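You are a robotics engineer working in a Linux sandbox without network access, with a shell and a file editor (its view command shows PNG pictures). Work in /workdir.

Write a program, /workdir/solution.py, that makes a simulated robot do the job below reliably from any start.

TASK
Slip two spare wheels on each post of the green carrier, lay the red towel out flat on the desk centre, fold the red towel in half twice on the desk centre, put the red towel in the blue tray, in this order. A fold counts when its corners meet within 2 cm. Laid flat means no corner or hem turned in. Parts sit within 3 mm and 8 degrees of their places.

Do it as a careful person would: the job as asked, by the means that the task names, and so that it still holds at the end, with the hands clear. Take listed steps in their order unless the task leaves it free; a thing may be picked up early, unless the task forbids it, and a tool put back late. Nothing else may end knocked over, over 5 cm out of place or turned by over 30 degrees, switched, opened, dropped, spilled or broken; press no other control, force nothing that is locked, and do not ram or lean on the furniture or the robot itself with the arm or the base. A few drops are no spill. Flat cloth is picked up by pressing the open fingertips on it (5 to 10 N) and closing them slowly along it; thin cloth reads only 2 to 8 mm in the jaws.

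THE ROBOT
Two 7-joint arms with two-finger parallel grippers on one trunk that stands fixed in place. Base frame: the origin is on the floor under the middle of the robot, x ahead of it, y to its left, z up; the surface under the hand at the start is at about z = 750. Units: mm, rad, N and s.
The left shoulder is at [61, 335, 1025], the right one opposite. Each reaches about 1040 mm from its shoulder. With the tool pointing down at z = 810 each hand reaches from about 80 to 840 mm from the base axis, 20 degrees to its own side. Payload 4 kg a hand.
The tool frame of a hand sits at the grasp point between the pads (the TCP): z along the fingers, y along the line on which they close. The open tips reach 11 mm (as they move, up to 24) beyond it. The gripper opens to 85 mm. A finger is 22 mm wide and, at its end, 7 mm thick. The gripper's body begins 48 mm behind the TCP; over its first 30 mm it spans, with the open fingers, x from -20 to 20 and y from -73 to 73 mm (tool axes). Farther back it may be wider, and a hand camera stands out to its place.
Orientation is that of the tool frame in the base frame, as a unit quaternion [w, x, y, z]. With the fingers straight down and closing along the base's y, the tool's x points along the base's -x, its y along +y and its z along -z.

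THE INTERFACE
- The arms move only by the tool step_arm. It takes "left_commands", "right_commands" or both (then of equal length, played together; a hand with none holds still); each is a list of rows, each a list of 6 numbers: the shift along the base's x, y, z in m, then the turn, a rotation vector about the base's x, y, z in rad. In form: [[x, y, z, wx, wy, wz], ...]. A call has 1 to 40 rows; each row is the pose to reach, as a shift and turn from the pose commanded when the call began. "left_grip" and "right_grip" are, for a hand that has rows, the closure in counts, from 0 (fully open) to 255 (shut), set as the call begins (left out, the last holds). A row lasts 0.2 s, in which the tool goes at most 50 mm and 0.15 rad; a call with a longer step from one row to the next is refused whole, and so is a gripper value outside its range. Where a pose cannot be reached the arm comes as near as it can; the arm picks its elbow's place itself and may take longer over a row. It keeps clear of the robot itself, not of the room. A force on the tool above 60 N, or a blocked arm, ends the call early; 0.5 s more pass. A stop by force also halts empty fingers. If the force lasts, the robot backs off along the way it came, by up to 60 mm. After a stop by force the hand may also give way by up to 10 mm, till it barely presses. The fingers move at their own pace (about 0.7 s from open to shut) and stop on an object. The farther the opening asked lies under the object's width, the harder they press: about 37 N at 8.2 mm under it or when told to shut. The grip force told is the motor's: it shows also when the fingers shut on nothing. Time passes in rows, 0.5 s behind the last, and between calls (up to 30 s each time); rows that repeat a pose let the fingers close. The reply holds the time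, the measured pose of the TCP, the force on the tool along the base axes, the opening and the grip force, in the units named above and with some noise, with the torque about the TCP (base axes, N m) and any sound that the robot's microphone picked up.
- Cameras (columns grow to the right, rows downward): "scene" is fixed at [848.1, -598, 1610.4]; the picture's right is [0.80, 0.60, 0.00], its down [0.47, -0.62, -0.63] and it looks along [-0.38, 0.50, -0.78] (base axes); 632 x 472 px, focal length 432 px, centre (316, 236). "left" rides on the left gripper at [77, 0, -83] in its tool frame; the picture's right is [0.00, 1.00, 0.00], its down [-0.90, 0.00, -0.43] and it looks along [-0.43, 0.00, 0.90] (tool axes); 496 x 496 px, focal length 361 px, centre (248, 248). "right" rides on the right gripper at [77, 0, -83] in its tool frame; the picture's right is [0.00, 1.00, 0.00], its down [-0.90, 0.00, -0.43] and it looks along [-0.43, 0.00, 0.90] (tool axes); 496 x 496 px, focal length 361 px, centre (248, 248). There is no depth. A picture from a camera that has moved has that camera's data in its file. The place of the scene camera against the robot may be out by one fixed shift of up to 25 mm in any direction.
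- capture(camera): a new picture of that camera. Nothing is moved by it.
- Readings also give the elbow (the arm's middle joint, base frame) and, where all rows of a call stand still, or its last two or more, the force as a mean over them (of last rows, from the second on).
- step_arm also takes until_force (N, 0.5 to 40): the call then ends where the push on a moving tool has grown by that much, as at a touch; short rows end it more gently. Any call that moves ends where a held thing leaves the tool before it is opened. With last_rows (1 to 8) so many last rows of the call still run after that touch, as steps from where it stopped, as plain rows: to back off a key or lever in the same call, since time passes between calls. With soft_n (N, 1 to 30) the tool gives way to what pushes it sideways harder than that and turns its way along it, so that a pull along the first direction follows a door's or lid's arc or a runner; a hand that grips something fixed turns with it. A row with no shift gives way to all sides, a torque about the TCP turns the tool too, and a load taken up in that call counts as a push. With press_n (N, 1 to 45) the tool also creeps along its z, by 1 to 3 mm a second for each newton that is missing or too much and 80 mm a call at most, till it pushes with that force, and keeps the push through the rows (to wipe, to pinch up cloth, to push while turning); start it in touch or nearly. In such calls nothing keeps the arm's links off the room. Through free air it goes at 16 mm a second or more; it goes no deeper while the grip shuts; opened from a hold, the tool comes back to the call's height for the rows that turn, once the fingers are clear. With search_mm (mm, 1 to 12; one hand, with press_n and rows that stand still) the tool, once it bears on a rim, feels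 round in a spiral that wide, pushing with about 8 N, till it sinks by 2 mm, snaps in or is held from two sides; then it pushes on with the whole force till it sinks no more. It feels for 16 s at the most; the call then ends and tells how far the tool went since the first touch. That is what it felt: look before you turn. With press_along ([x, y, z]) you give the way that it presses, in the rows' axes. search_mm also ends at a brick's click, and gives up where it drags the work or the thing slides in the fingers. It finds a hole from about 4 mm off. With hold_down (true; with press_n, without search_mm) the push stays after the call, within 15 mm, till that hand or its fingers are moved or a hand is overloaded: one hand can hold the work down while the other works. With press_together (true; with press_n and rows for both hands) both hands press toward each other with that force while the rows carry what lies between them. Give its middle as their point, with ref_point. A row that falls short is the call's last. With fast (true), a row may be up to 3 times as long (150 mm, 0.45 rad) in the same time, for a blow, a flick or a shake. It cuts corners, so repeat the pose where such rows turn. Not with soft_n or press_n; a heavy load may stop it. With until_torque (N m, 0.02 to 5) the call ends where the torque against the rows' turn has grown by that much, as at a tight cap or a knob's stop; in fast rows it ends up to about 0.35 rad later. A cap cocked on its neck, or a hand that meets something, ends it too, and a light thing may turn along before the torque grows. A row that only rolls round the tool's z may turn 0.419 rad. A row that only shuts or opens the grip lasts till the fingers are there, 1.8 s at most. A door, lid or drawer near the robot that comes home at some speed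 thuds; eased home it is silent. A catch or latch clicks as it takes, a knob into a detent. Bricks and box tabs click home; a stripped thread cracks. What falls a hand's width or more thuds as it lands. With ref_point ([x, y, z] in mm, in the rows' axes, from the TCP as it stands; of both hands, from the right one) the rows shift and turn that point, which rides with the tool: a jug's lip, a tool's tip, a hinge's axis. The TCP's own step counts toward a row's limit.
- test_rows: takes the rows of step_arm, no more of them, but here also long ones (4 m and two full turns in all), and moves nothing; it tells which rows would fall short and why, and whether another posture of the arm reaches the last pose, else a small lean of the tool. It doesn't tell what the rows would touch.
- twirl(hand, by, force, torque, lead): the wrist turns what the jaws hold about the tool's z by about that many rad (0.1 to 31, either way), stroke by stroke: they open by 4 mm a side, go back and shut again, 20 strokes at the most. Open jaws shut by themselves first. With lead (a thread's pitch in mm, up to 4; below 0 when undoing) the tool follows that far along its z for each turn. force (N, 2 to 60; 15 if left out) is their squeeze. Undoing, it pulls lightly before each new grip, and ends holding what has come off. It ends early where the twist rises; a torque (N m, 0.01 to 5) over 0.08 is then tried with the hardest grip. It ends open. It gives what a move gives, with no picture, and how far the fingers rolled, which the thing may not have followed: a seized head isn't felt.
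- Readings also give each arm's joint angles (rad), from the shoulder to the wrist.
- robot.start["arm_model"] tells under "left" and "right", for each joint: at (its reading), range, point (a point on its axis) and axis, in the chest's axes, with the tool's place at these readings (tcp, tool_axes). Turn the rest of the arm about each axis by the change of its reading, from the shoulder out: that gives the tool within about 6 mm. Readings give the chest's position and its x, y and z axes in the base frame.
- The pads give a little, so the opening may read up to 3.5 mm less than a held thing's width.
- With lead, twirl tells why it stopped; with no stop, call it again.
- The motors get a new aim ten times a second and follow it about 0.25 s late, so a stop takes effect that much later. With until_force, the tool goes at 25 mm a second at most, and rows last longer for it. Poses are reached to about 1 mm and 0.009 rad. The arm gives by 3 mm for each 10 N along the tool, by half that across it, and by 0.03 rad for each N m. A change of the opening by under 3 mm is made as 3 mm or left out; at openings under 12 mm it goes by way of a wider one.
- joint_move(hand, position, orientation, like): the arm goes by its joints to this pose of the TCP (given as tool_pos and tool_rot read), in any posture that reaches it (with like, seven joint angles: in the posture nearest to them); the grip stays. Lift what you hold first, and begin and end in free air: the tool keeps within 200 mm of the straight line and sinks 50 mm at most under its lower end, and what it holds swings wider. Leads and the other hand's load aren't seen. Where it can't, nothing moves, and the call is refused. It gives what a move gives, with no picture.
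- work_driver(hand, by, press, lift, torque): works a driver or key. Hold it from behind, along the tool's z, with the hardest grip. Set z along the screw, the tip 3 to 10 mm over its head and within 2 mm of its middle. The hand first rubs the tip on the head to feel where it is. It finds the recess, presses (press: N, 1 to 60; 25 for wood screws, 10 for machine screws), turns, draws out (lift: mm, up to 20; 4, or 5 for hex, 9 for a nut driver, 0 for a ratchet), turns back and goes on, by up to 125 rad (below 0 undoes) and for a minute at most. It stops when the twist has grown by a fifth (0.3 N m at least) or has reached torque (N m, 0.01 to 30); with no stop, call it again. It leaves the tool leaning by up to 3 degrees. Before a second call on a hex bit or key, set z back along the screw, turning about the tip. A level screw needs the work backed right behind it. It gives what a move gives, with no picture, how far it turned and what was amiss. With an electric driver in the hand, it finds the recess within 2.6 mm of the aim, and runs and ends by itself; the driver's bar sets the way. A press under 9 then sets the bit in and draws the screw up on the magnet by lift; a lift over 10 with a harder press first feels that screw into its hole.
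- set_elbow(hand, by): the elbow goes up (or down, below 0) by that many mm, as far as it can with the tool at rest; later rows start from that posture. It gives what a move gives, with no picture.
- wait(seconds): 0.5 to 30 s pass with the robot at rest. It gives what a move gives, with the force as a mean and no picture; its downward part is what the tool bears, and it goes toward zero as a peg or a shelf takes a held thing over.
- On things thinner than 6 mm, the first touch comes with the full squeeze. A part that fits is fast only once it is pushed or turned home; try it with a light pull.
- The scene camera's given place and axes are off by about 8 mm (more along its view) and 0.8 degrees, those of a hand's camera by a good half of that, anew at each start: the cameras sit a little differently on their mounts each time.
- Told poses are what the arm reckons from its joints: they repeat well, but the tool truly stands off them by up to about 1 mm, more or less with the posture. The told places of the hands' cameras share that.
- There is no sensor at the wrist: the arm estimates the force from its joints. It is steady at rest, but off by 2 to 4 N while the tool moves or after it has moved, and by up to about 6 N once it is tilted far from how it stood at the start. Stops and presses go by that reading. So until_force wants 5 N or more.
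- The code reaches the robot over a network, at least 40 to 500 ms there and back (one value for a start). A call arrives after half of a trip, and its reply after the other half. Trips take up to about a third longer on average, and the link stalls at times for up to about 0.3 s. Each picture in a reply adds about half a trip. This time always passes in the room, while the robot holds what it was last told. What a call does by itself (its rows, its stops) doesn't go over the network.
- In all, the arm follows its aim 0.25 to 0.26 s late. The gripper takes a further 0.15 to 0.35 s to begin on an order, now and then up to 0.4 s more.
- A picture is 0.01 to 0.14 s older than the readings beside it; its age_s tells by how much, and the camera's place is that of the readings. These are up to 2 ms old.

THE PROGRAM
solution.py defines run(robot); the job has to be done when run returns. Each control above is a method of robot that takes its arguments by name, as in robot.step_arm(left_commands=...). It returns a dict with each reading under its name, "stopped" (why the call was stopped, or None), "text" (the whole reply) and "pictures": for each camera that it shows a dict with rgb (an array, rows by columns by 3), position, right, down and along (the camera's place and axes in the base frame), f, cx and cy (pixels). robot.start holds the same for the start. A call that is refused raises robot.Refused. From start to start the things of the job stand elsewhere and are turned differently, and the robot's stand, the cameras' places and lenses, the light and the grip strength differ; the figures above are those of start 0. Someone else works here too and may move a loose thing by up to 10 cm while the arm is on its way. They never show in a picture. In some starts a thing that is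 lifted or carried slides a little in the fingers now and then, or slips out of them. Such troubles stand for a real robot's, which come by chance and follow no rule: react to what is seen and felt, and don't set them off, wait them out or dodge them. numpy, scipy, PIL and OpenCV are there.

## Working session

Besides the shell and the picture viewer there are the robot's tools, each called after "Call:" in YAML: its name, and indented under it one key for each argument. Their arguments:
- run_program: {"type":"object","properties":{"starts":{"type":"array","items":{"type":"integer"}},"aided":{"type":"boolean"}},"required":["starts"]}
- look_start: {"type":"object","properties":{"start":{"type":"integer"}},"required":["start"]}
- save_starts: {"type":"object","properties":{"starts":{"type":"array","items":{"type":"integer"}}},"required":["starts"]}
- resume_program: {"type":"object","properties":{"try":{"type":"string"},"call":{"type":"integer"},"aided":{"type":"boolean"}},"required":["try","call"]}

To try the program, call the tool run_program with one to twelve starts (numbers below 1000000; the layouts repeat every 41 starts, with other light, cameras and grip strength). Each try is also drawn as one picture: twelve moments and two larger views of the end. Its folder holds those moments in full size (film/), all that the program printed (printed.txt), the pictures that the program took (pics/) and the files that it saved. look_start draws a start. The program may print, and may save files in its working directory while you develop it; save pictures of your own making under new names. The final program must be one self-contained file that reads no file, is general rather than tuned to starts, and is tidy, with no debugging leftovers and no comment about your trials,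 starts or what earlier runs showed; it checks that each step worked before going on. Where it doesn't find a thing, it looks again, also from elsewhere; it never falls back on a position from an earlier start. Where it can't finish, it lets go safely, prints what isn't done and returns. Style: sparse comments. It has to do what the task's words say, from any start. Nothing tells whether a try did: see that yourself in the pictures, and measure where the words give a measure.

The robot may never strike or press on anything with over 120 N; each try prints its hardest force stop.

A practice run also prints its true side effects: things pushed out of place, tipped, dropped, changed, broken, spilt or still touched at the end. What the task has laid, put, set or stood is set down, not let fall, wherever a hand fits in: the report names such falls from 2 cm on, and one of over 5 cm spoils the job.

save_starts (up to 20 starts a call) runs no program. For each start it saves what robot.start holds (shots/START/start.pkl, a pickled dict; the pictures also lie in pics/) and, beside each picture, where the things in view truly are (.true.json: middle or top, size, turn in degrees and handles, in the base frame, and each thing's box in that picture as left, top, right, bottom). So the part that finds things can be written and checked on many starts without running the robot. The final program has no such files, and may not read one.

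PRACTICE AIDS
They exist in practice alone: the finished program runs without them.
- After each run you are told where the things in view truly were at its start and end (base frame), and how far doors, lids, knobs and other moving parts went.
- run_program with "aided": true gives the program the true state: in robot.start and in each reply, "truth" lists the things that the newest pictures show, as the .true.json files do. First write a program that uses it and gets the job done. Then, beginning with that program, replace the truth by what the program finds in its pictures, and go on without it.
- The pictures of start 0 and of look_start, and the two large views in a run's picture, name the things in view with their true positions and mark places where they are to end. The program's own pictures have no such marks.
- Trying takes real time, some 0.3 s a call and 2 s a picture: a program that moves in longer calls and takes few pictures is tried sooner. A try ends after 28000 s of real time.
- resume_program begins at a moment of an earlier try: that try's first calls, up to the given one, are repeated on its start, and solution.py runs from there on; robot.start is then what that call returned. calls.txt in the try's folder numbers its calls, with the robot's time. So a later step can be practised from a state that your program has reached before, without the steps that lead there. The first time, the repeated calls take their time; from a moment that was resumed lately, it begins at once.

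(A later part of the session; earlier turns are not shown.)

```bash
cd /workdir; cat src/00_head.py src/05_log.py src/10_view.py src/30_cloth.py
```

```text
"""Mounts four wheels on the carrier, then flattens the towel, folds it twice and puts it in the tray."""
import itertools
from collections import namedtuple
from functools import partial

import cv2
import numpy as np
from scipy import ndimage
from scipy.optimize import least_squares
from scipy.spatial.transform import Rotation as Rot

HANDS = ('left', 'right')
SHOULDER = {'left': np.array([61., 335., 1025.]), 'right': np.array([61., -335., 1025.])}
UP = np.array([0., 0., 1.])
DESK = 750.
LENS_AT, LENS_ALONG = np.array([77., 0., -83.]), np.array([-.43, 0., .903])


class GiveUp(Exception):
    """A step could not be finished."""


def unit(v):
    v = np.asarray(v, float)
    return v / np.maximum(np.linalg.norm(v, axis=-1, keepdims=True), 1e-9)


def norm(v):
    return np.linalg.norm(v, axis=-1)


def at(xy, z):
    xy = np.asarray(xy, float)[..., :2]
    return np.concatenate([xy, np.broadcast_to(z, xy.shape[:-1])[..., None]], -1)


def cross2(a, b):
    return a[..., 0] * b[..., 1] - a[..., 1] * b[..., 0]


def left_of(v):
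    return np.stack([-v[..., 1], v[..., 0]], -1)


def heading(v):
    return float(np.degrees(np.arctan2(v[1], v[0])))


def toward(degrees):
    return np.stack([np.cos(np.radians(degrees)), np.sin(np.radians(degrees))], -1)


def between(a, b):
    return float(np.degrees(np.arccos(np.clip(unit(a) @ unit(b), -1, 1))))


def swing(a, b):
    """The shortest rotation that takes direction a to direction b."""
    return Rot.from_rotvec(unit(np.cross(a, b)) * np.radians(between(a, b)))


def tip_length(opening):
    return np.interp(opening, [0, 20, 45, 65, 85], [24, 23.5, 21, 17, 11])


np.set_printoptions(precision=2, suppress=True, linewidth=200)


def LOG(*a):
    import re
    with open('log.txt', 'a') as f:
        print(re.sub(r'(\.\d\d)\d+', r'\1', ' '.join(str(x) for x in a).replace('array', '').replace('np.float64', '')), file=f)


def LOGPIC(rig, view, t, marks=()):
    im = t.plan.warp(view, view.rgb, 753).copy()
    P = lambda p: tuple(np.round(t.plan.cells(p)).astype(int))
    if t.found:
        cv2.polylines(im, [np.round(t.plan.cells(t.outline)).astype(np.int32)], True, (0, 160, 255), 1)
        for k in t.tips():
            cv2.circle(im, P(k.point), int(2 + 10 * k.score), (0, 200, 0), 1)
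    for th in rig.state.get('truth', []):
        if th['name'] == 'red towel':
            for c in th['own_corners']:
                cv2.circle(im, P(np.array(c)), 3, (0, 0, 255), -1)
    for hand, (p, r) in dict(marks).items():
        y = r.apply([0, 18, 0])
        cv2.line(im, P(p - y), P(p + y), (255, 255, 0) if hand == 'left' else (0, 0, 0), 3)
        cv2.line(im, P(p), P(p + r.apply([40, 0, 0])), (255, 255, 0) if hand == 'left' else (0, 0, 0), 1)
    c = np.round(t.plan.cells(t.middle)) if t.found else (420, 420)
    im = cv2.getRectSubPix(im, (540, 540), (float(c[0]), float(c[1])))
    cv2.imwrite('plan_%05d.jpg' % (10 * rig.state['clock']), np.ascontiguousarray(im.transpose(1, 0, 2)[::-1, ::-1, ::-1]))
# ---------------------------------------------------------------- cameras

class View:
    """A picture with its camera's place, corrected by the mount's error (shift in mm, turn in rad)."""

    def __init__(self, picture, error=np.zeros(6)):
        self.rgb = np.ascontiguousarray(np.asarray(picture['rgb'])[..., :3], np.uint8)
        self.f = float(picture['f'])
        self.centre = np.array([picture['cx'], picture['cy']], float) - .5
        axes = np.array([picture['right'], picture['down'], picture['along']], float).T
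        self.told = np.array(picture['position'], float), Rot.from_matrix(axes).as_matrix()
        self.clear = np.ones(self.rgb.shape[:2], np.uint8)
        self.correct(error)

    def correct(self, error):
        place, axes = self.told
        self.place = place + axes @ error[:3]
        self.axes = axes @ Rot.from_rotvec(error[3:]).as_matrix()

    def project(self, points):
        q = (np.asarray(points, float) - self.place) @ self.axes
        return self.centre + self.f * q[..., :2] / np.maximum(q[..., 2:], 1.)

    def rays(self, pixels):
        return unit(at((np.asarray(pixels, float) - self.centre) / self.f, 1.) @ self.axes.T)

    def on_level(self, pixels, z):
        rays = self.rays(pixels)
        return self.place + rays * (z - self.place[2]) / np.minimum(rays[..., 2:], -1e-3)

    def inside(self, pixels, margin=3):
        size = np.array(self.rgb.shape[1::-1])
        return np.all((pixels >= margin) & (pixels <= size - 1 - margin), -1)

    def hide_fingers(self, place, turn, opening):
        gap = opening / 2 - 1.5
        for side in (-1, 1):
            for box in (((-13, 13), (gap, gap + 11), (-30, tip_length(opening) + 2)), ((-21, 21), (gap, gap + 32), (-55, -22)),
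                        ((-21, 21), (0, 75), (-60, -47))):
                corners = place + turn.apply(np.array(list(itertools.product(*box))) * [1, side, 1])
                cv2.fillConvexPoly(self.clear, cv2.convexHull(self.project(corners).clip(-3000, 3000).astype(np.int32)), 0)

    def size_of(self, mm, point):
        return mm * self.f / max((point - self.place) @ self.axes[:, 2], 1.)


def sample(image, pixels):
    return ndimage.map_coordinates(image, [pixels[..., 1], pixels[..., 0]], order=1, mode='nearest', output=float)


def triangulate(places, rays, track):
    across = np.eye(3) - rays[:, :, None] * rays[:, None, :]
    a, b = np.zeros((track.max() + 1, 3, 3)), np.zeros((track.max() + 1, 3))
    np.add.at(a, track, across)
    np.add.at(b, track, np.einsum('nij,nj->ni', across, places))
    return np.linalg.solve(a + 1e-9 * np.eye(3), b[..., None])[..., 0]


class Plan:
    """A square grid on the desk, seen from above."""

    def __init__(self, middle, half, step=1.):
        self.origin, self.step, self.n = np.asarray(middle, float)[:2] - half, step, int(2 * half / step)

    def places(self, cells):
        return self.origin + np.asarray(cells, float) * self.step

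    def cells(self, places):
        return (np.asarray(places, float)[..., :2] - self.origin) / self.step

    def grid(self):
        return self.places(np.stack(np.meshgrid(np.arange(self.n), np.arange(self.n)), -1))

    def warp(self, view, image, z):
        pixels = view.project(at(self.grid(), z)).astype(np.float32)
        return cv2.remap(image, pixels, None, cv2.INTER_LINEAR)


def feature_tracks(views, middle):
    """Rows of (track, view, column, row) for marks on the desk that three or more views share."""
    plan, level, flat, clear = Plan(middle, 300, .75), DESK + 12, [], []
    for view in views:
        grey = np.log(plan.warp(view, view.rgb[..., 1], level).astype(np.float32) + 25)
        flat.append(np.clip(128 + 200 * (cv2.GaussianBlur(grey, (0, 0), 1.2) - cv2.GaussianBlur(grey, (0, 0), 7)), 0, 255).astype(np.uint8))
        clear.append(cv2.erode(plan.warp(view, view.clear, level), np.ones((21, 21))))
    marks = cv2.goodFeaturesToTrack(flat[0], 300, .02, 8, mask=clear[0], blockSize=7)
    if marks is None:
        return np.zeros((0, 4))
    rows, count = [], np.zeros(len(marks))
    for n, view in enumerate(views):
        there, found, _ = cv2.calcOpticalFlowPyrLK(flat[0], flat[n], marks, None, winSize=(17, 17), maxLevel=3)
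        back = cv2.calcOpticalFlowPyrLK(flat[n], flat[0], there, None, winSize=(17, 17), maxLevel=3)[0]
        good = (found[:, 0] > 0) & (norm(back - marks)[:, 0] < .4) & (sample(clear[n], there[:, 0]) > .5)
        for k in np.flatnonzero(good):
            a, b = (cv2.getRectSubPix(im, (15, 15), tuple(map(float, p[k, 0]))) for im, p in ((flat[0], marks), (flat[n], there)))
            if cv2.matchTemplate(a, b, cv2.TM_CCOEFF_NORMED)[0, 0] > .85:
                rows.append((k, n, *view.project(at(plan.places(there[k, 0]), level))))
                count[k] += 1
    return np.array([r for r in rows if count[r[0]] >= 3]).reshape(-1, 4)


def mount_error(views, middle):
    """The error of a hand camera's mount that makes its views agree, or None."""
    rows = feature_tracks(views, middle)

    def misses(error):
        places, rays, seen = np.zeros((len(rows), 3)), np.zeros((len(rows), 3)), np.zeros((len(rows), 2))
        for n, view in enumerate(views):
            view.correct(error)
            places[index == n], rays[index == n] = view.place, view.rays(rows[index == n, 2:])
        points = triangulate(places, rays, track)[track]
        for n, view in enumerate(views):
            seen[index == n] = view.project(points[index == n])
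        return seen - rows[:, 2:]

    error, spread = np.zeros(6), np.array([5, 5, 5, .005, .005, .005])
    for limit in (3., 1.5, 1., 1.):
        if len(set(rows[:, 0])) < 12:
            return None
        track, index = np.unique(rows[:, 0], return_inverse=True)[1], rows[:, 1]
        error = least_squares(lambda e: np.append(misses(e), .4 * e / spread), error, x_scale=spread,
                              loss='cauchy', f_scale=limit / 2).x
        rows = rows[~np.isin(track, track[norm(misses(error)) > limit])]
    return error


# ---------------------------------------------------------------- desk, tray and towel in pictures

HEM, SIDE = 280., 390.
TRAY = np.array([260., 200.])
Tip = namedtuple('Tip', 'index point inward score')
Shape = namedtuple('Shape', 'height sides slack notch area')
FLAT = Shape(3, (HEM, HEM, SIDE, SIDE), 16, 7, 103700)
HALVED = Shape(10, (190, 192, 273, 279), 14, 14, 49500)
STRIP = Shape(10, (133, 136, 390, 397), 13, 14, 50000)
QUARTERED = Shape(18, (133, 140, 194, 200), 13, 14, 25000)
STOWED = Shape(22, (130, 140, 193, 198), 18, 16, 24000)


def disc(radius):
    return cv2.getStructuringElement(cv2.MORPH_ELLIPSE, (2 * int(radius) + 1,) * 2)


def largest_patch(mask):
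    outlines = cv2.findContours(mask.astype(np.uint8), cv2.RETR_EXTERNAL, cv2.CHAIN_APPROX_NONE)[0]
    return max(outlines, key=cv2.contourArea)[:, 0] if outlines else np.zeros((0, 2), np.int32)


def fit_line(points):
    line = cv2.fitLine(np.asarray(points, np.float32), cv2.DIST_HUBER, 0, .01, .01).ravel().astype(float)
    return line[2:], line[:2]


def meet(first, second):
    (p, a), (q, b) = first, second
    return p + a * cross2(q - p, b) / (cross2(a, b) or 1e-9)


def step_edges(view):
    """Places at desk level where the picture turns sharply brighter, and in which direction."""
    grey = cv2.GaussianBlur(np.uint8(100 * np.log(view.rgb.min(2) / 25. + 1)), (0, 0), 1)
    rows, columns = np.nonzero((cv2.Canny(grey, 25, 50, L2gradient=True) > 0) & (cv2.erode(view.clear, disc(4)) > 0))
    pixels, slope = np.stack([columns, rows], 1), np.stack(np.gradient(grey.astype(float))[::-1], -1)[rows, columns]
    places = view.on_level(pixels, DESK)[:, :2]
    return places, left_of(unit(view.on_level(pixels + left_of(unit(slope)), DESK)[:, :2] - places))


def front_edge(views, things):
    """A point on the line before these things on which two views agree, and the direction away from the robot; or None."""
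    edges, best = [step_edges(view) for view in views], (80, None, None)
    for away in toward(np.arange(-50, 50, .4) + heading(things[0])) if len(views) > 1 else ():
        facing = [places[brighter @ away > .94] for places, brighter in edges]
        depths = np.arange(-340, -40, 2.) + min(things @ away)
        votes = np.sort([np.convolve(np.histogram(p @ away, depths)[0], np.ones(3), 'same') for p in facing], 0)[-2]
        if votes.max() > best[0]:
            points = np.concatenate(facing)
            best = votes.max(), points[abs(points @ away - depths[votes.argmax()] - 1) < 6], away
    if best[1] is None:
        return None
    point, along = fit_line(best[1])
    return point, left_of(along) * np.sign(left_of(along) @ best[2])


def spot_tray(view):
    """The tray's middle and long direction, or None unless its four sides are in view."""
    red, green, blue = cv2.split(cv2.GaussianBlur(view.rgb.astype(np.float32), (0, 0), 1))
    mask = cv2.morphologyEx((blue - red > .12 * blue + 4).astype(np.uint8), cv2.MORPH_OPEN, disc(1))
    patches = [view.on_level(outline[:, 0], DESK + 28)[:, :2].astype(np.float32)
               for outline in cv2.findContours(mask, cv2.RETR_EXTERNAL, cv2.CHAIN_APPROX_NONE)[0]
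               if len(outline) > 100 and view.inside(outline[:, 0]).all()]
    for points in patches + [np.concatenate(pair) for pair in itertools.combinations(patches, 2)]:
        middle, (a, b), angle = cv2.minAreaRect(points)
        if np.all(abs([max(a, b), min(a, b)] - TRAY - 5) < 15):
            return np.array(middle), toward(angle + 90 * (a < b))
    return None


def redness(view):
    red, green, blue = cv2.split(cv2.GaussianBlur(view.rgb.astype(np.float32), (0, 0), .6))
    return (red - green) / (red + 12) - .8 * np.maximum(green - blue, 0) / (red + 12)


class Towel:
    """The towel's outline on the desk, counter-clockwise in steps of 2 mm, and its stripes."""

    def __init__(self, view, middle, level=DESK + 3):
        self.plan = plan = Plan(middle, 420, 1.)
        red = plan.warp(view, redness(view), level) > .27
        red = cv2.morphologyEx(red.astype(np.uint8), cv2.MORPH_OPEN, disc(2))
        outline = largest_patch(cv2.morphologyEx(red, cv2.MORPH_CLOSE, disc(17)))
        self.mask = cv2.fillPoly(np.zeros_like(red), [outline], 1) if len(outline) else 0 * red
        self.area = float(self.mask.sum())
        self.found = self.area > 6000
        if not self.found:
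            return
        self.light = plan.warp(view, view.rgb[..., 0], level).astype(np.float32)
        green = plan.warp(view, view.rgb[..., 1], level)
        stripes = (self.mask > red) & (green > 1.5 * np.median(green[red > 0]))
        self.stripes = cv2.morphologyEx(stripes.astype(np.uint8), cv2.MORPH_OPEN, disc(3))
        self.whole = not (cv2.dilate(self.mask, disc(4)) > plan.warp(view, view.clear, level)).any()
        self.middle = plan.places(np.argwhere(self.mask).mean(0)[::-1])
        points = ndimage.gaussian_filter1d(plan.places(outline), 1.5, axis=0, mode='wrap')
        if cross2(points, np.roll(points, -1, 0)).sum() < 0:
            points = points[::-1]
        run = np.append(0, np.cumsum(norm(np.diff(points, axis=0))))
        self.outline = np.stack([np.interp(np.arange(0, run[-1], 2), run, p) for p in points.T], 1)
        self.to_stripe = cv2.distanceTransform(1 - self.stripes, cv2.DIST_L2, 3)

    def value(self, image, places):
        return sample(image, self.plan.cells(places))

    def bend(self, span):
        """By how many degrees the outline turns left within span mm of each of its points."""
        back, ahead = self.outline - np.roll(self.outline, span // 2, 0), np.roll(self.outline, -span // 2, 0) - self.outline
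        return np.degrees(np.arctan2(cross2(back, ahead), (back * ahead).sum(1)))

    def tips(self):
        """The outline's points that may be corners, each with a score of about 1 for a true one."""
        sharp, mid, wide = self.bend(8), self.bend(20), self.bend(44)
        peaks = np.flatnonzero((mid == ndimage.maximum_filter1d(mid, 21, mode='wrap')) & (mid > 22))
        shade = np.hypot(*np.gradient(cv2.GaussianBlur(np.log(self.light + 10), (0, 0), 1.5)))
        tips = []
        for i in peaks:
            point, edges = self.outline[i], unit(self.outline.take([i - 12, i + 12], 0, mode='wrap') - self.outline[i])
            inward = unit(left_of(edges[1] - edges[0]))
            patch = point + (np.arange(14, 46, 4)[:, None, None] * toward(heading(inward) + np.arange(-24, 25, 8))).reshape(-1, 2)
            pointed = np.clip((sharp.take(range(i - 2, i + 3), mode='wrap').max() - 25) / 35, 0, 1)
            square = 2 * np.exp(-((mid[i] - 85) / 30) ** 2) + np.exp(-((wide[i] - 88) / 30) ** 2)
            plain = np.clip((self.value(self.to_stripe, point[None])[0] - 20) / 40, 0, 1)
            smooth = np.clip(1.5 - self.value(shade, patch).mean() / .015, 0, 1)
            tips.append(Tip(i, point, inward, (pointed + square + plain + smooth) / 6))
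        return tips

    def hem_score(self, a, b):
        """How much the outline from tip a to tip b looks like a short hem."""
        way = self.outline.take(range(a.index, b.index + len(self.outline) * (b.index < a.index)), 0, mode='wrap')
        length, gap = 2 * len(way), self.value(self.to_stripe, way)
        return (np.interp(length, [100, 200, 255, 295, 340, 420], [0, .6, 1, 1, .4, 0])
                * np.interp(np.percentile(gap, 5), [3, 15, 50], [.15, .6, 1]))

    def quad(self):
        """The four corners, counter-clockwise, of the straight sides that fit the outline best."""
        corners = cv2.boxPoints(cv2.minAreaRect(self.outline.astype(np.float32))).astype(float)
        if cross2(corners[1] - corners[0], corners[2] - corners[1]) < 0:
            corners = corners[::-1]
        for _ in range(2):
            sides = np.roll(corners, -1, 0) - corners
            nearest = abs(cross2(unit(sides), self.outline[:, None] - corners)).argmin(1)
            if np.bincount(nearest, minlength=4).min() < 10:
                break
            lines = [fit_line(self.outline[nearest == k]) for k in range(4)]
            corners = np.array([meet(lines[k - 1], lines[k]) for k in range(4)])
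        return corners

    def corner_near(self, guess, ahead, back):
        """Where the edges that run from about guess in these two directions meet."""
        lines = []
        for along in (ahead, back):
            offset = self.outline - guess
            on = (abs(offset @ along - 34) < 26) & (abs(cross2(along, offset)) < 16)
            if on.sum() < 8:
                return guess
            point, direction = fit_line(self.outline[on])
            lines.append((point, direction if abs(direction @ along) > .95 else along))
        return meet(*lines)

    def corners(self):
        quad = self.quad()
        return np.array([self.corner_near(quad[k], unit(quad[(k + 1) % 4] - quad[k]), unit(quad[k - 1] - quad[k])) for k in range(4)])

    def has(self, shape):
        """Whether the outline is a full rectangle of this shape."""
        corners = self.corners()
        sides = np.sort(norm(np.roll(corners, -1, 0) - corners))
        notch = max(norm(self.outline - corner).min() for corner in corners)
        LOG('shape', shape.height, sides, notch, self.area)
        return abs(sides - shape.sides).max() <= shape.slack and notch <= shape.notch and self.area >= shape.area

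    def upper_corner(self, corner, to_hem, to_side, margin):
        """The upper layer's corner, from the end of its stripe, which runs a known margin inside the hem; or None."""
        points = self.plan.places(np.argwhere(self.stripes)[:, ::-1])
        points = points[(abs((corner - points) @ to_hem - margin) < 32) & (abs((corner - points) @ to_side - 68) < 34)]
        if len(points) < 400:
            return None
        point, along = fit_line(points)
        along = along * np.sign(along @ to_side)
        across = left_of(along) * np.sign(left_of(along) @ to_hem)
        way = point + np.arange(100)[:, None] * along
        width = self.value(self.stripes, way[:, None] + np.arange(-9, 10)[:, None] * across).sum(1)
        return way[(width < .62 * np.median(width[:25])).argmax()] + margin * across

    def outer_corners(self, corner, to_hem, to_side):
        """The corners of any layers that stand out near a corner."""
        close = self.outline[norm(self.outline - corner) < 55]
        return [close[(close @ (a * to_hem + b * to_side)).argmax()] for a, b in ((2, 1), (1, 1), (1, 2))] if len(close) else []
```

```bash
cd /workdir; cat src/40_rig.py src/50_wheels.py
```

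```text
# ---------------------------------------------------------------- arms

FAR, NEAR = 695., 300.
OUTWARD = {'left': 1, 'right': -1}
HAND_BALLS = np.array([[0, 0, 12, 13], [0, 20, 12, 13], [0, -20, 12, 13], [0, 30, -15, 18], [0, -30, -15, 18], [0, 38, -45, 25], [0, -38, -45, 25],
                       [0, 0, -80, 44], [80, 0, -92, 28], [0, 0, -130, 44], [50, 22, -172, 25], [50, -22, -172, 25], [0, 0, -180, 46],
                       [0, 0, -235, 46], [0, 0, -300, 56]], float)


def pointing(side, tilt=0.):
    """Fingers down, the camera toward the heading side, the fingers tilted toward it."""
    return Rot.from_euler('ZYX', [side, -tilt, 180], degrees=True)


def bearing(hand, point):
    return heading(np.asarray(point)[:2] - SHOULDER[hand][:2])


def wrist(place, turn):
    return place - 310 * turn.apply(UP)


def stretch(hand, place, turn):
    return norm(wrist(place, turn) - SHOULDER[hand])


def balls(place, turn):
    """The middles of the balls that stand for a hand."""
    return place[..., None, :] + HAND_BALLS[:, :3] @ np.swapaxes(turn.as_matrix(), -1, -2)


def gap(first, second):
    """The room between two hands, given as balls."""
    return (norm(first[..., None, :] - second[..., None, :, :]) - HAND_BALLS[:, 3:] - HAND_BALLS[:, 3]).min((-1, -2))


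def reaching(hand, tips, turn):
    """The pose with the shut fingertips at a point, leaned as little as the arm's reach allows."""
    leans = np.array(sorted(range(-30, 73, 2), key=abs))
    turns = Rot.from_rotvec(np.radians(leans)[:, None] * at(toward(bearing(hand, tips) - 90), 0)) * turn
    places = tips - turns.apply(24 * UP)
    reach = stretch(hand, places, turns)
    best = np.maximum(np.maximum(reach - FAR + 12, NEAR + 12 - reach), 0).argmin()
    return places[best], turns[best]


def lean_and_side(hand, place, turn):
    """A turn as lean and camera heading, counted so that the camera never swings past the shoulder."""
    lean = swing(-UP, turn.apply(UP))
    side, away = heading((lean.inv() * turn).apply([1, 0, 0])), bearing(hand, wrist(place, turn))
    return np.append(lean.as_rotvec(), np.radians(away + (side - away + 180) % 360 - 180))


def turn_of(lean_and_side):
    return Rot.from_rotvec(lean_and_side[:3]) * pointing(np.degrees(lean_and_side[3]))


def viewpoint(hand, target, distance, side, tilt=25., above=0.):
    """The pose within reach, with about this tilt, that shows the target so many degrees above the picture's middle."""
    poses, sight = [], Rot.from_euler('y', above, degrees=True).apply(LENS_ALONG)
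    for t in range(-15, 81 - int(above), 2):
        turn = pointing(side, t)
        place = target - turn.apply(LENS_AT + distance * sight)
        place = place + turn.apply(sight) * max(0, DESK + 125 - place[2]) / turn.apply(sight)[2]
        reach = stretch(hand, place, turn)
        poses.append((abs(t - tilt) + 5 * max(reach - FAR, NEAR + 20 - reach, 0), place, turn))
    return min(poses, key=lambda p: p[0])[1:]


class Rig:
    """The robot, with moves to absolute poses and corrected cameras."""

    def __init__(self, robot):
        self.robot, self.state = robot, dict(robot.start)
        self.errors = {camera: np.zeros(6) for camera in (*HANDS, 'scene')}

    def call(self, name, **arguments):
        reply = getattr(self.robot, name)(**arguments)
        self.state.update(reply)
        LOG('  stop', self.state['clock'], reply['stopped'][:110]) if reply.get('stopped') else None
        LOG('  SHORT', self.state['clock'], [l[:200] for l in reply['text'].split('\n') if 'reach' in l]) if 'reach' in reply['text'] else None
        return reply

    def place(self, hand):
        return np.array(self.state[hand + '_tool_pos'], float)

    def turn(self, hand):
        return Rot.from_quat(np.roll(self.state[hand + '_tool_rot'], -1))

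    def pose(self, hand):
        return self.place(hand), self.turn(hand)

    def opening(self, hand):
        return float(self.state[hand + '_width'])

    def rows(self, ways, pace, hold):
        rows, last = {hand: [] for hand in ways}, {hand: self.pose(hand) for hand in ways}
        for goals in zip(*ways.values()):
            legs, n = {}, 1
            for hand, (place, turn) in zip(ways, goals):
                a, b = lean_and_side(hand, *last[hand]), lean_and_side(hand, place, turn)
                if abs(b[3] - a[3]) > 5.7:
                    b[3] -= np.sign(b[3] - a[3]) * 2 * np.pi
                legs[hand] = np.append(last[hand][0], a), np.append(place, b)
                n = max(n, norm(place - last[hand][0]) / pace, (norm(b[:3] - a[:3]) + abs(b[3] - a[3])) / .135)
                last[hand] = place, turn
            for hand, (a, b) in legs.items():
                for x in np.linspace(a, b, int(np.ceil(n)) + 1)[1:]:
                    rows[hand].append((x[:3], turn_of(x[3:])))
        return {hand: way + way[-1:] * hold for hand, way in rows.items()}

    def follow(self, ways, pace=40., hold=0, grip=None, **options):
        """Lead each hand through its list of poses. Returns why the move was stopped, or None."""
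        rows, start = self.rows(ways, pace, hold), {hand: self.pose(hand) for hand in ways}
        while any(rows.values()):
            steps = {hand: np.array([[*(p - start[hand][0]) / 1000, *(r * start[hand][1].inv()).as_rotvec()]
                                     for p, r in way[:40]]) for hand, way in rows.items()}
            n = min(np.append(norm(s[:, 3:]) > 2.9, True).argmax() for s in steps.values())
            orders = {hand + '_commands': s[:n].tolist() for hand, s in steps.items()}
            for hand in ways:
                opening = grip.get(hand) if isinstance(grip, dict) else grip
                if opening is not None:
                    orders[hand + '_grip'] = int(np.interp(opening, [0, 45.6, 85.2], [228, 120, 0])) if opening else 255
            stopped = self.call('step_arm', **orders, **options).get('stopped')
            if stopped:
                return stopped
            start, rows = {hand: way[n - 1] for hand, way in rows.items()}, {hand: way[n:] for hand, way in rows.items()}
        return None

    def move(self, goals, **options):
        return self.follow({hand: [pose] for hand, pose in goals.items()}, **options)

    def room(self, ways):
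        """The least room between the hands while they follow these ways."""
        rows = self.rows({hand: ways.get(hand, [self.pose(hand)] * len(next(iter(ways.values())))) for hand in HANDS}, 25., 0)
        return min(gap(balls(*a), balls(*b)) for a, b in zip(*rows.values()))

    def travel(self, goals, **options):
        """Move both hands through free air, together or in the order that keeps them apart."""
        orders = [{hand: [goals[hand]] for hand in HANDS}]
        orders += [{first: [goals[first]] * 2, second: [self.pose(second), goals[second]]} for first, second in (HANDS, HANDS[::-1])]
        return self.follow(max(orders, key=lambda ways: round(min(self.room(ways), 40) / 4)), **options)

    def shift(self, shifts, **options):
        return self.move({hand: (self.place(hand) + by, self.turn(hand)) for hand, by in shifts.items()}, **options)

    def stay(self, hands, **options):
        return self.shift({hand: 0 for hand in hands}, **options)

    def settle(self, goals, within=.8, **options):
        """Move, and correct till the hands are there."""
        for _ in range(4):
            stopped = self.move(goals, hold=1, **options)
            if stopped or all(norm(self.place(h) - p) < within and (self.turn(h) * r.inv()).magnitude() < .02 for h, (p, r) in goals.items()):
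                return stopped
        return None

    def repose(self, hand, place, turn):
        """Go to a pose with the elbow up and the wrist in the middle of its range."""
        base = np.radians(bearing(hand, wrist(place, turn))) * (1 if hand == 'right' else -1)
        try:
            self.call('joint_move', hand=hand, position=place.tolist(), orientation=np.roll(turn.as_quat(), 1).tolist(),
                      like=[float(base), .6, 0., 1.4, 0., 1.2, 0.])
        except self.robot.Refused:
            self.move({hand: (place, turn)})

    def unwind(self):
        """Give the plain posture back to an arm whose joints have drifted toward their ends."""
        for hand in HANDS:
            LOG('joints', hand, np.array(self.state[hand + '_joint angles']))
            if np.any(np.abs(self.state[hand + '_joint angles'])[:5:2] > [1.9, 1.3, 2.2]):
                self.repose(hand, *self.pose(hand))
                LOG('joints anew', hand, np.array(self.state[hand + '_joint angles']))

    def look(self, camera):
        """A picture, taken with the camera at rest."""
        for _ in range(5):
            before = self.pose(camera) if camera in HANDS else None
            picture = self.call('capture', camera=camera)['pictures'][camera]
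            if before is None or (norm(self.place(camera) - before[0]) < .45 and (self.turn(camera) * before[1].inv()).magnitude() < .004):
                break
        view = View(picture, self.errors[camera])
        if camera in HANDS:
            view.hide_fingers(*self.pose(camera), self.opening(camera))
        LOG('  look', camera, self.state['clock'], [(t['own_corners'], t['lies_open'], t['top_z']) for t in self.state.get('truth', []) if t['name'] == 'red towel'])
        return view

    def look_from(self, hand, pose, **options):
        self.move({hand: pose}, hold=2, **options)
        return self.look(hand)

    def calibrate(self, hand, middle):
        away, views = bearing(hand, middle), []
        for distance, side, tilt, aside in ((380, 0, 25, 0), (300, -65, 25, -40), (260, 0, 25, -90), (260, 0, 5, 0),
                                            (260, 0, 45, 0), (260, 0, 25, 90), (300, 65, 25, 40)):
            pose = viewpoint(hand, middle + at(aside * toward(away + 90), 0), distance, away + side, tilt)
            if stretch(hand, *pose) < FAR + 15:
                views.append(self.look_from(hand, pose))
        error = mount_error(views, middle) if len(views) > 2 else None
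        if error is not None:
            self.errors[hand] = error
        LOG('calibrated', hand, len(views), self.errors[hand][:3], np.degrees(self.errors[hand][3:]))


def parking(hand):
    return np.array([430., 480. * OUTWARD[hand], 1080.]), pointing(20 * OUTWARD[hand], 10)


# ---------------------------------------------------------------- wheels onto the posts

WHEEL_OPENING = 64.
HAND_BOXES = np.array([[[-11, 30, -22], [11, 41, 19]], [[-20, 30, -48], [20, 68, -22]], [[-38, 0, -120], [100, 73, -48]]])


class Mounting:
    hand = 'right'

    def __init__(self, rig):
        self.rig, self.carrier, self.middle = rig, None, None

    def locate(self):
        """Find the carrier, and calibrate the camera on the things round it."""
        rig = self.rig
        pictures = rig.robot.start['pictures']
        views = (View(pictures[camera]) for camera in ('right', 'scene', 'left') if camera in pictures)
        sweep = (rig.look_from(self.hand, viewpoint(self.hand, at(SHOULDER[self.hand][:2] + 520 * toward(a), DESK), 480, a))
                 for a in (0, -35, -70, 25))
        for view in itertools.chain(views, sweep):
            self.carrier = spot_carrier(view)
            if self.carrier:
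                break
        else:
            raise GiveUp('the carrier was not found')
        near = [w.top for w in spot_wheels(view) if norm(w.top - self.carrier.top) < 280]
        self.middle = at(np.mean([self.carrier.top, *near], 0), DESK + 12)
        rig.repose(self.hand, *viewpoint(self.hand, self.middle, 380, bearing(self.hand, self.middle)))
        rig.calibrate(self.hand, self.middle)

    def overviews(self):
        away = bearing(self.hand, self.middle)
        for distance, aside in ((380, 0), (480, 0), (420, 160), (420, -160)):
            target = self.middle + at(aside * toward(away + 90) + (distance - 380) * -.5 * toward(away), 0)
            yield self.rig.look_from(self.hand, viewpoint(self.hand, target, distance, away))

    def loose_wheels(self, view):
        wheels = [w.refined([view]) for w in spot_wheels(view)]
        return [w for w in wheels if w and abs(w.top[2] - DESK - 30) < 22 and w.has_bore(view)
                and all(norm((w.top - self.carrier.on_post(post, 24))[:2]) > 20 for post in (0, 1))]

    def see_carrier(self):
        """Measure the carrier and count its wheels from above, wherever it stands now."""
        known = self.carrier
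        for distance, aside in ((250, 0), (250, 25), (400, 0), (250, 0), (260, -25), (480, 0), (250, 0), (230, 15)):
            target = known.top + aside * known.across
            view = self.rig.look_from(self.hand, viewpoint(self.hand, target, distance, bearing(self.hand, target), 8, 17))
            spotted = spot_carrier(view, known)
            guesses = [known, spotted] if spotted else [known]
            if spotted and norm(spotted.top - known.top) > 12:
                guesses.reverse()
            found = next((c for guess in guesses for c in [guess.counted(view).refined([view])] if c), None)
            LOG('carrier', found and (found.load, found.top, found.axis, heading(found.along)), spotted and spotted.top)
            if found and distance < 300 and norm(found.top - target) < 40:
                self.carrier = found
                return
            known = found or spotted or known
        raise GiveUp('the carrier could not be seen clearly')

    def lean(self):
        """How far the fingers must tilt for the hand to reach both posts."""
        def reach(tilt):
            return max(stretch(self.hand, top, swing(UP, self.carrier.axis) * pointing(bearing(self.hand, top), tilt))
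                       for top in (self.carrier.on_post(post, 100) for post in (0, 1)))
        return next((tilt for tilt in range(0, 30, 3) if reach(tilt) < FAR - 15), 30)

    def grasp(self, wheel, others):
        """The pose for taking a wheel that leaves most room beside the fingers, and that room."""
        carrier, lean, away = self.carrier, self.lean(), bearing(self.hand, wheel.top)
        things = [w.circle(TYRE) for w in others] + [carrier.on_post(p, h)[None] for p in (0, 1) for h in range(0, 61, 6)]
        things += [carrier.upper_wheel(p).circle(TYRE) - d * UP for p in np.flatnonzero(carrier.load) for d in (0, 12, 24)]
        things += [np.linspace(a, b, 20) for a, b in itertools.combinations(carrier.corners()[::2], 2)]
        things, options = np.concatenate(things), []
        for side in range(-90, 91, 10):
            turn = swing(UP, wheel.axis) * pointing(away + side, lean)
            place = wheel.top - wheel.axis * (10 - 8 * np.sin(np.radians(lean))) - turn.apply(12 * UP)
            local = turn.inv().apply(things - place)
            local[:, 1] = abs(local[:, 1])
            room = norm(np.maximum(np.maximum(HAND_BOXES[:, :1] - local, local - HAND_BOXES[:, 1:]), 0)).min()
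            reach = stretch(self.hand, place, turn)
            options.append((min(room, 9) - abs(side) / 60 - max(reach - FAR, NEAR - reach, 0) / 5, place, turn))
        return max(options, key=lambda o: o[0])

    def pick(self):
        """Take a loose wheel. Returns it in the tool's frame, or None."""
        rig, hand = self.rig, self.hand
        wheels = next((found for view in self.overviews() for found in [self.loose_wheels(view)] if found), None)
        if not wheels:
            raise GiveUp('no loose wheel was found')
        wheel = max(wheels, key=lambda w: self.grasp(w, [o for o in wheels if o is not w])[0] - norm(w.top - self.carrier.top) / 100)
        others = [Wheel(at(w.top, DESK + 31), w.axis) for w in wheels if w is not wheel]
        first = rig.look_from(hand, viewpoint(hand, wheel.top, 210, bearing(hand, wheel.top)), grip=WHEEL_OPENING)
        wheel = next((w for w in self.loose_wheels(first) if norm((w.top - wheel.top)[:2]) < 15), None)
        if not wheel:
            return None
        _, place, turn = self.grasp(wheel, others)
        rig.settle({hand: (place + 62 * wheel.axis, turn)})
        second = rig.look(hand)
        seen = wheel.refined([second])
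        if not seen or norm(seen.top - wheel.top) > 7:
            return None
        wheel = seen.refined([first, second]) or seen
        _, place, turn = self.grasp(wheel, others)
        rig.settle({hand: (place + 30 * wheel.axis, turn)}, pace=20)
        seen = wheel.refined([rig.look(hand)])
        LOG('wheel', wheel.top, wheel.tilt, seen and (seen.top - wheel.top), 'lean', self.lean())
        if seen and norm(seen.top - wheel.top) < 4 and not rig.move({hand: (place, turn)}, pace=5, until_force=12):
            rig.stay([hand], grip=0)
            LOG('grip', rig.opening(hand))
            if 44 < rig.opening(hand) < 53:
                held = Wheel(rig.turn(hand).inv().apply(wheel.top - rig.place(hand)), rig.turn(hand).inv().apply(wheel.axis))
                rig.shift({hand: 15 * wheel.axis}, pace=8)
                rig.shift({hand: 85 * UP}, pace=25)
                return held
            rig.stay([hand], grip=WHEEL_OPENING)
        rig.shift({hand: 70 * wheel.axis}, pace=20)
        return None

    def in_hand(self, held, view):
        """How the wheel sits in the fingers now, or None if it is gone."""
        place, turn = self.rig.pose(self.hand)
        if self.rig.opening(self.hand) < 20:
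            return None
        guess = Wheel(place + turn.apply(held.top), turn.apply(held.axis))
        for wheel in [guess] + [w for w in spot_wheels(view, guess.top[2]) if norm(w.top - guess.top) < 35]:
            seen = wheel.refined([view])
            if seen:
                return Wheel(turn.inv().apply(seen.top - place), turn.inv().apply(seen.axis))
        return None

    def over_post(self, held, height):
        """The pose that has the held wheel's upper face on the post's axis at this height."""
        top = self.carrier.on_post(np.argmin(self.carrier.load), height + LIP)
        turn = pointing(bearing(self.hand, top), self.lean())
        turn = swing(turn.apply(held.axis), self.carrier.axis) * turn
        return top - turn.apply(held.top), turn

    def line_up(self, held):
        """Bring the wheel just over the post. Returns how it is held, or None if it was lost."""
        rig, hand = self.rig, self.hand
        for _ in range(4):
            self.see_carrier()
            for gap in (25, 7, 7):
                if rig.opening(hand) < 20:
                    return None
                rig.settle({hand: self.over_post(held, POST_HIGH + WHEEL_HIGH + gap)}, within=.5, pace=25 if gap > 10 else 8)
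                view, before = rig.look(hand), held
                held = self.in_hand(held, view)
                LOG('held', gap, held and (held.top, held.axis, held.top - before.top))
                if not held:
                    return None
                if not self.carrier.stands(view):
                    LOG('carrier moved')
                    break
                if gap < 10 and norm(held.top - before.top) < 1 and between(held.axis, before.axis) < 2:
                    return held
            rig.shift({hand: 25 * UP})
        return held

    def slip_on(self, held):
        """Lower the wheel along the post and let go. Returns False if it did not find the post."""
        rig, hand, axis = self.rig, self.hand, self.carrier.axis
        seat, turn = self.over_post(held, WHEEL_HIGH * (min(self.carrier.load) + 1))
        start = rig.place(hand)
        rig.move({hand: (seat - 3 * axis, turn)}, pace=5, until_force=9)
        LOG('down', (rig.place(hand) - seat) @ axis, rig.state['right_ft_force'], rig.state['stopped'])
        if (rig.place(hand) - seat) @ axis > 3:
            rig.stay([hand], press_n=10, search_mm=4, press_along=(-axis).tolist(), hold=3)
            LOG('search', (rig.place(hand) - seat) @ axis, rig.state['text'][-300:])
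        if (start - rig.place(hand)) @ axis < 20 and rig.opening(hand) > 20:
            rig.shift({hand: 30 * axis}, pace=10)
            return False
        if (rig.place(hand) - seat) @ axis > 3:
            rig.move({hand: (rig.place(hand) - ((rig.place(hand) - seat) @ axis + 3) * axis, turn)}, pace=5, until_force=14, soft_n=5)
        rig.stay([hand], grip=WHEEL_OPENING)
        rig.shift({hand: 85 * axis}, pace=15)
        return True

    def run(self):
        self.locate()
        for _ in range(14):
            self.see_carrier()
            if self.carrier.load == (2, 2):
                return
            held = self.pick()
            for _ in range(4):
                held = held and self.line_up(held)
                if not held or self.slip_on(held):
                    break
        raise GiveUp('not all four wheels are on the posts')
```

```bash
cd /workdir; cat dev/r_cycle.py; echo ------; cat dev/mk.py; echo ------; cat dev/x6.py; echo -----; cat dev/sum.py; echo ----; cat dev/raw.py; echo; echo ----; cat dev/r_wheels.py
```

```text
P = dict(a=30, b=54, aim=33, skew=1, shift=5, fore=7, over=35, back=50, slack=19, cross=False, roll=25, pitch=0, anchor=0, unanchor=0, least=13.5)


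def corners_now(rig):
    return next((np.array(t['own_corners']) for t in rig.state['truth'] if t['name'] == 'red towel'), np.zeros((4, 3)))


def close_up(self, towel, tag):
    near, far, along, aside = self.frame(towel)
    corner = far[(far @ aside).argmax()]
    self.overhead(corner - 10 * along - 5 * aside, 270, heading(along), self.bearer if tag == 'tray' else 'right')
    LOG('closeup', tag, corner)
    C = corners_now(self.rig)[:, :2]
    return norm(C[:, None] - C).max()


def run(robot):
    import os
    rng = np.random.default_rng(int.from_bytes(os.urandom(4), 'little'))
    rig = Rig(robot)
    rig.repose('left', *parking('left'))
    m = Mounting(rig)
    choose = Laundry.choose

    def capped(self, towel):
        if rig.state['clock'] > 720:
            raise GiveUp('time')
        return choose(self, towel)
    Laundry.choose = capped
    try:
        m.locate()
        m.see_carrier()
        self = Laundry(rig, m.carrier)
        self.survey()
        while rig.state['clock'] < 600:
            self.plan_folds()
            towel = self.folded(self.first_fold, self.spread(), STRIP if self.crosswise else HALVED)
            towel = towel and self.folded(self.second_fold, towel, QUARTERED)
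            worst = close_up(self, towel, 'desk') if towel else 99
            for n in range(6):
                if worst > 26 or rig.state['clock'] > 850:
                    break
                anchor = int(rng.integers(3))
                P.update(anchor=int(anchor > 1), unanchor=int(anchor > 0), pitch=int(rng.choice([0, 18])), b=int(rng.choice([52, 60])))
                LOG('verdict', {k: P[k] for k in ('anchor', 'unanchor', 'pitch', 'b')})
                if not self.stow(towel):
                    LOG('stow', False)
                    break
                self.in_tray()
                towel = Towel(self.view, self.desk.tray[0], DESK + STOWED.height)
                worst = close_up(self, towel, 'tray')
    except GiveUp as e:
        print('Not done:', e)
    print('END', rig.state['clock'])
------
"usage: mk.py RUN START BODY -> solution.py that goes on from a resumed state"
import sys,re,glob,numpy as np
run,s,body=sys.argv[1:4]
L=open(f'/workdir/runs/{run}_start{s}/log.txt').read().split('\n')
num=lambda l:[float(x) for x in re.findall(r'-?\d+\.?\d*',l)]
g=lambda k:[num(l) for l in L if l.startswith(k)]
E={h:([0]*7 if not g('calibrated '+h) else g('calibrated '+h)[-1])[1:] for h in ('left','right')}
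sv=g('survey')[-1]; tr=g('tray')[0]; ca=g('carrier')[-1]
src=''.join(open(f).read() for f in sorted(glob.glob('/workdir/src/[0-8]*.py')))
src+=f'''

def resumed(robot):
    rig = Rig(robot)
    for h, e in {E}.items():
        rig.errors[h] = np.append(e[:3], np.radians(e[3:6]))
    carrier = Carrier({ca[2:5]}, Rot.from_euler('z', {ca[8]}, degrees=True))
    L = Laundry(rig, carrier)
    L.desk = Desk(np.array({sv[:2]}), toward({tr[4]}), carrier, np.array({sv[4:6]}))
    L.desk.put_tray(np.array({tr[:2]}), unit({tr[2:4]}))
    L.middle = L.desk.spot(205)[:2]
    return rig, L


def T(rig, tag='', cam='scene'):
    rig.call('capture', camera=cam)
    for t in rig.state['truth']:
        if t['name'] == 'red towel':
            C = np.array(t['own_corners'])
            print(tag, C.astype(int).tolist(), t['top_z'], *[(h[0], np.round(rig.place(h) + rig.turn(h).apply(24 * UP)).astype(int).tolist(), rig.opening(h), rig.state[h + '_ft_force'][2]) for h in HANDS if rig.place(h)[2] < 960])
            return C

'''+open(f'/workdir/dev/{body}.py').read()
open('/workdir/solution.py','w').write(src)
------
P = dict(a=32, b=58, aim=33, skew=3, shift=11, fore=13, over=47, back=50)
P.update(PARAMS)


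def O(rig, self, tag):
    for t in rig.state['truth']:
        if t['name'] == 'red towel':
            C = np.array(t['own_corners'])
            U = self.desk.uv(C)
            O.k = getattr(O, 'k', np.lexsort((U[:, 1] > 0, U[:, 0] < 200)))
            print(tag, 'MAX %.0f' % norm(C[:, None, :2] - C[:, :2]).max(), U[O.k].astype(int).tolist(), 'z', (C[O.k, 2] - 750).astype(int).tolist())


def run(robot):
    rig, self = resumed(robot)
    rig.errors['left'][:3] = -4, -7, .6
    self.bearer, self.crosswise = 'right', True
    towel = self.see(FLAT)
    O(rig, self, 'flat')
    for fold, shape in ((self.first_fold, STRIP), (self.second_fold, QUARTERED)):
        ok = self.folded(fold, towel, shape)
        towel = self.see(shape)
        O(rig, self, str(bool(ok)))
    print(self.stow(towel), self.in_tray())
    O(rig, self, 'stowed')
-----
import sys,re,ast,glob,numpy as np
run=sys.argv[1]
num=lambda l:[float(x) for x in re.findall(r'-?\d+\.?\d*',l)]
I=lambda a:str(np.round(a).astype(int).tolist()).replace(', ',',')
for s in sys.argv[2:] or sorted((f.split('start')[1] for f in glob.glob(f'/workdir/runs/{run}_start*')),key=int):
    last=None; rounds=''; o=None; out=[]; jaws=''; seen=''
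    for l in open(f'/workdir/runs/{run}_start{s}/log.txt'):
        l=l.rstrip()
        if l.startswith('  look'):
            t=ast.literal_eval(l[l.index('['):])
            if t: last=np.array(t[0][0],float)
        elif l.startswith('frame'): A=np.reshape(num(l),(2,2)); A=A/np.linalg.norm(A,axis=1)[:,None]
        elif l.startswith('choose'): rounds+='2' if "'left'" in l and "'right'" in l else ('l' if "'left'" in l else 'r')
        elif l.startswith('matched'):
            out.append(f' rounds {rounds}'); rounds=''
            if last is not None:
                P=last[:,:2]@A.T; k=np.argsort(P[:,0]); n,f=k[:2],k[2:]; f=f[np.argsort(-P[f,1])]; n=n[np.argsort(-P[n,1])]; o=[f[0],n[0],n[1],f[1]]
        elif l.startswith('pinched'): jaws=' '.join('%.0f'%x for x in num(l))
        elif 'SHORT' in l: out.append('\n'+re.sub(r'hand out of reach.*\(row \d+:','',l)[:100])
        elif l.startswith('verdict'): out.append(('\n ' if '{' in l else ' ')+l[7:130].replace("'",''))
        elif re.match('first_fold|second_fold|stow',l):
            name,ok=l.split()[:2]; v=num(l)
            if ok!='True': out.append(f'\n   {name} {ok} jaws {jaws}'); continue
            if last is None: out.append(f'\n   {name[:4]} jaws {jaws} dims {I(v[8:12])}'); continue
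            C=last[o]
            if name=='stow':
                Q=np.reshape(v[:8],(4,2)); d=np.array([Q[2]-Q[0],Q[0]-Q[1]]); d/=np.linalg.norm(d,axis=1)[:,None]; d=np.r_[d,-d]; A=d[(A@d.T).argmax(1)]
            R=(C[:,:2]-C[0,:2])@A.T; D=np.linalg.norm(R[:,None]-R,axis=2)
            if name=='first_fold': out.append(f'\n   f1 target {I(R[1])} source {I(R[2]-R[3])} jaws {jaws} dims {I(v[8:12])}')
            else: out.append(f'\n   {name[:4]} MAX {D.max():.0f} jaws {jaws} L2,L3,top {I(R[1:])} z {I(C[:,2]-750)} dims {I(v[8:12])}')
    print('==',s,''.join(out), f'\n  rounds {rounds} unfinished' if rounds else '')
----
"raw pictures (with camera data and truth) taken right before log lines of a kind"
from load import *
import re,ast
num=lambda l:[float(x) for x in re.findall(r'-?\d+\.?\d*',l)]
def shots(d,kind):
    d='/workdir/runs/'+d; F=sorted((f for f in glob.glob(d+'/pics/*.png') if not f.split('/')[-1].startswith('000')),key=lambda f:int(f.split('/')[-1].split('_')[0]))
    caps=[float(l.split()[1]) for l in open(d+'/calls.txt') if 'capture' in l]; out=[]; err={'left':np.zeros(6),'right':np.zeros(6)}; o=A=None
    if len(caps)!=len(F): return []
    for l in open(d+'/log.txt'):
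        if l.startswith('  look'):
            t=ast.literal_eval(l[l.index('['):]); C=np.array(t[0][0],float) if t else None; clock=float(l.split()[2]); cam=l.split()[1]
        if l.startswith('calibrated'): v=num(l); err['right']=np.r_[v[1:4],np.radians(v[4:7])]
        if l.startswith('tray') and 'desk' in l: hd=num(l[l.index('desk'):])[0]; A=A if A is not None else np.array([toward(hd),toward(hd+90)])
        if l.startswith('frame'): A=unit(np.reshape(num(l),(2,2)))
        if l.startswith('matched'):
            err['left']=np.array(num(l)[3:9])
            if C is not None: P=C[:,:2]@A.T; k=np.argsort(P[:,0]); n,f=k[:2],k[2:]; f=f[np.argsort(-P[f,1])]; n=n[np.argsort(-P[n,1])]; o=[f[0],n[0],n[1],f[1]]
        if re.match(kind,l) and C is not None:
            f=F[np.argmin(abs(np.array(caps)-clock))]
            out.append(dict(clock=clock,C=C[o] if o else C,A=A,line=l,file=f,err=err[cam].copy(),name=d.split('/')[-1].replace('_start','/')))
    return out
def crop(s,half=60,level=772,sc=2.,centre=None):
    v=View(pic(s['file']),s['err']); c=s['C'][:,:2].mean(0)-(half-35)*s['A'].sum(0) if centre is None else centre
    g=(np.arange(2*half*sc)/sc-half); pts=c-g[:,None,None]*s['A'][0]-g[None,:,None]*s['A'][1]
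    im=cv2.remap(v.rgb,v.project(at(pts,level)).astype(np.float32),None,cv2.INTER_CUBIC)
    for q,col in zip(s['C'],((0,0,255),(0,255,0),(255,255,0),(0,0,0))):
        q=v.on_level(v.project(q),level)[:2]; cv2.circle(im,tuple(np.round((half-((q-c)@s['A'].T)[::-1])*sc).astype(int).tolist()),2,col,-1)
    cv2.putText(im,'%s %d'%(s['name'],s['clock']),(3,12),0,.4,(0,0,255),1)
    return im

----
def run(robot):
    rig = Rig(robot)
    rig.repose('left', *parking('left'))
    m = Mounting(rig)
    try:
        m.run()
    except GiveUp as e:
        print('Not done:', e)
    print('END', m.carrier.load, rig.state['clock'])
```

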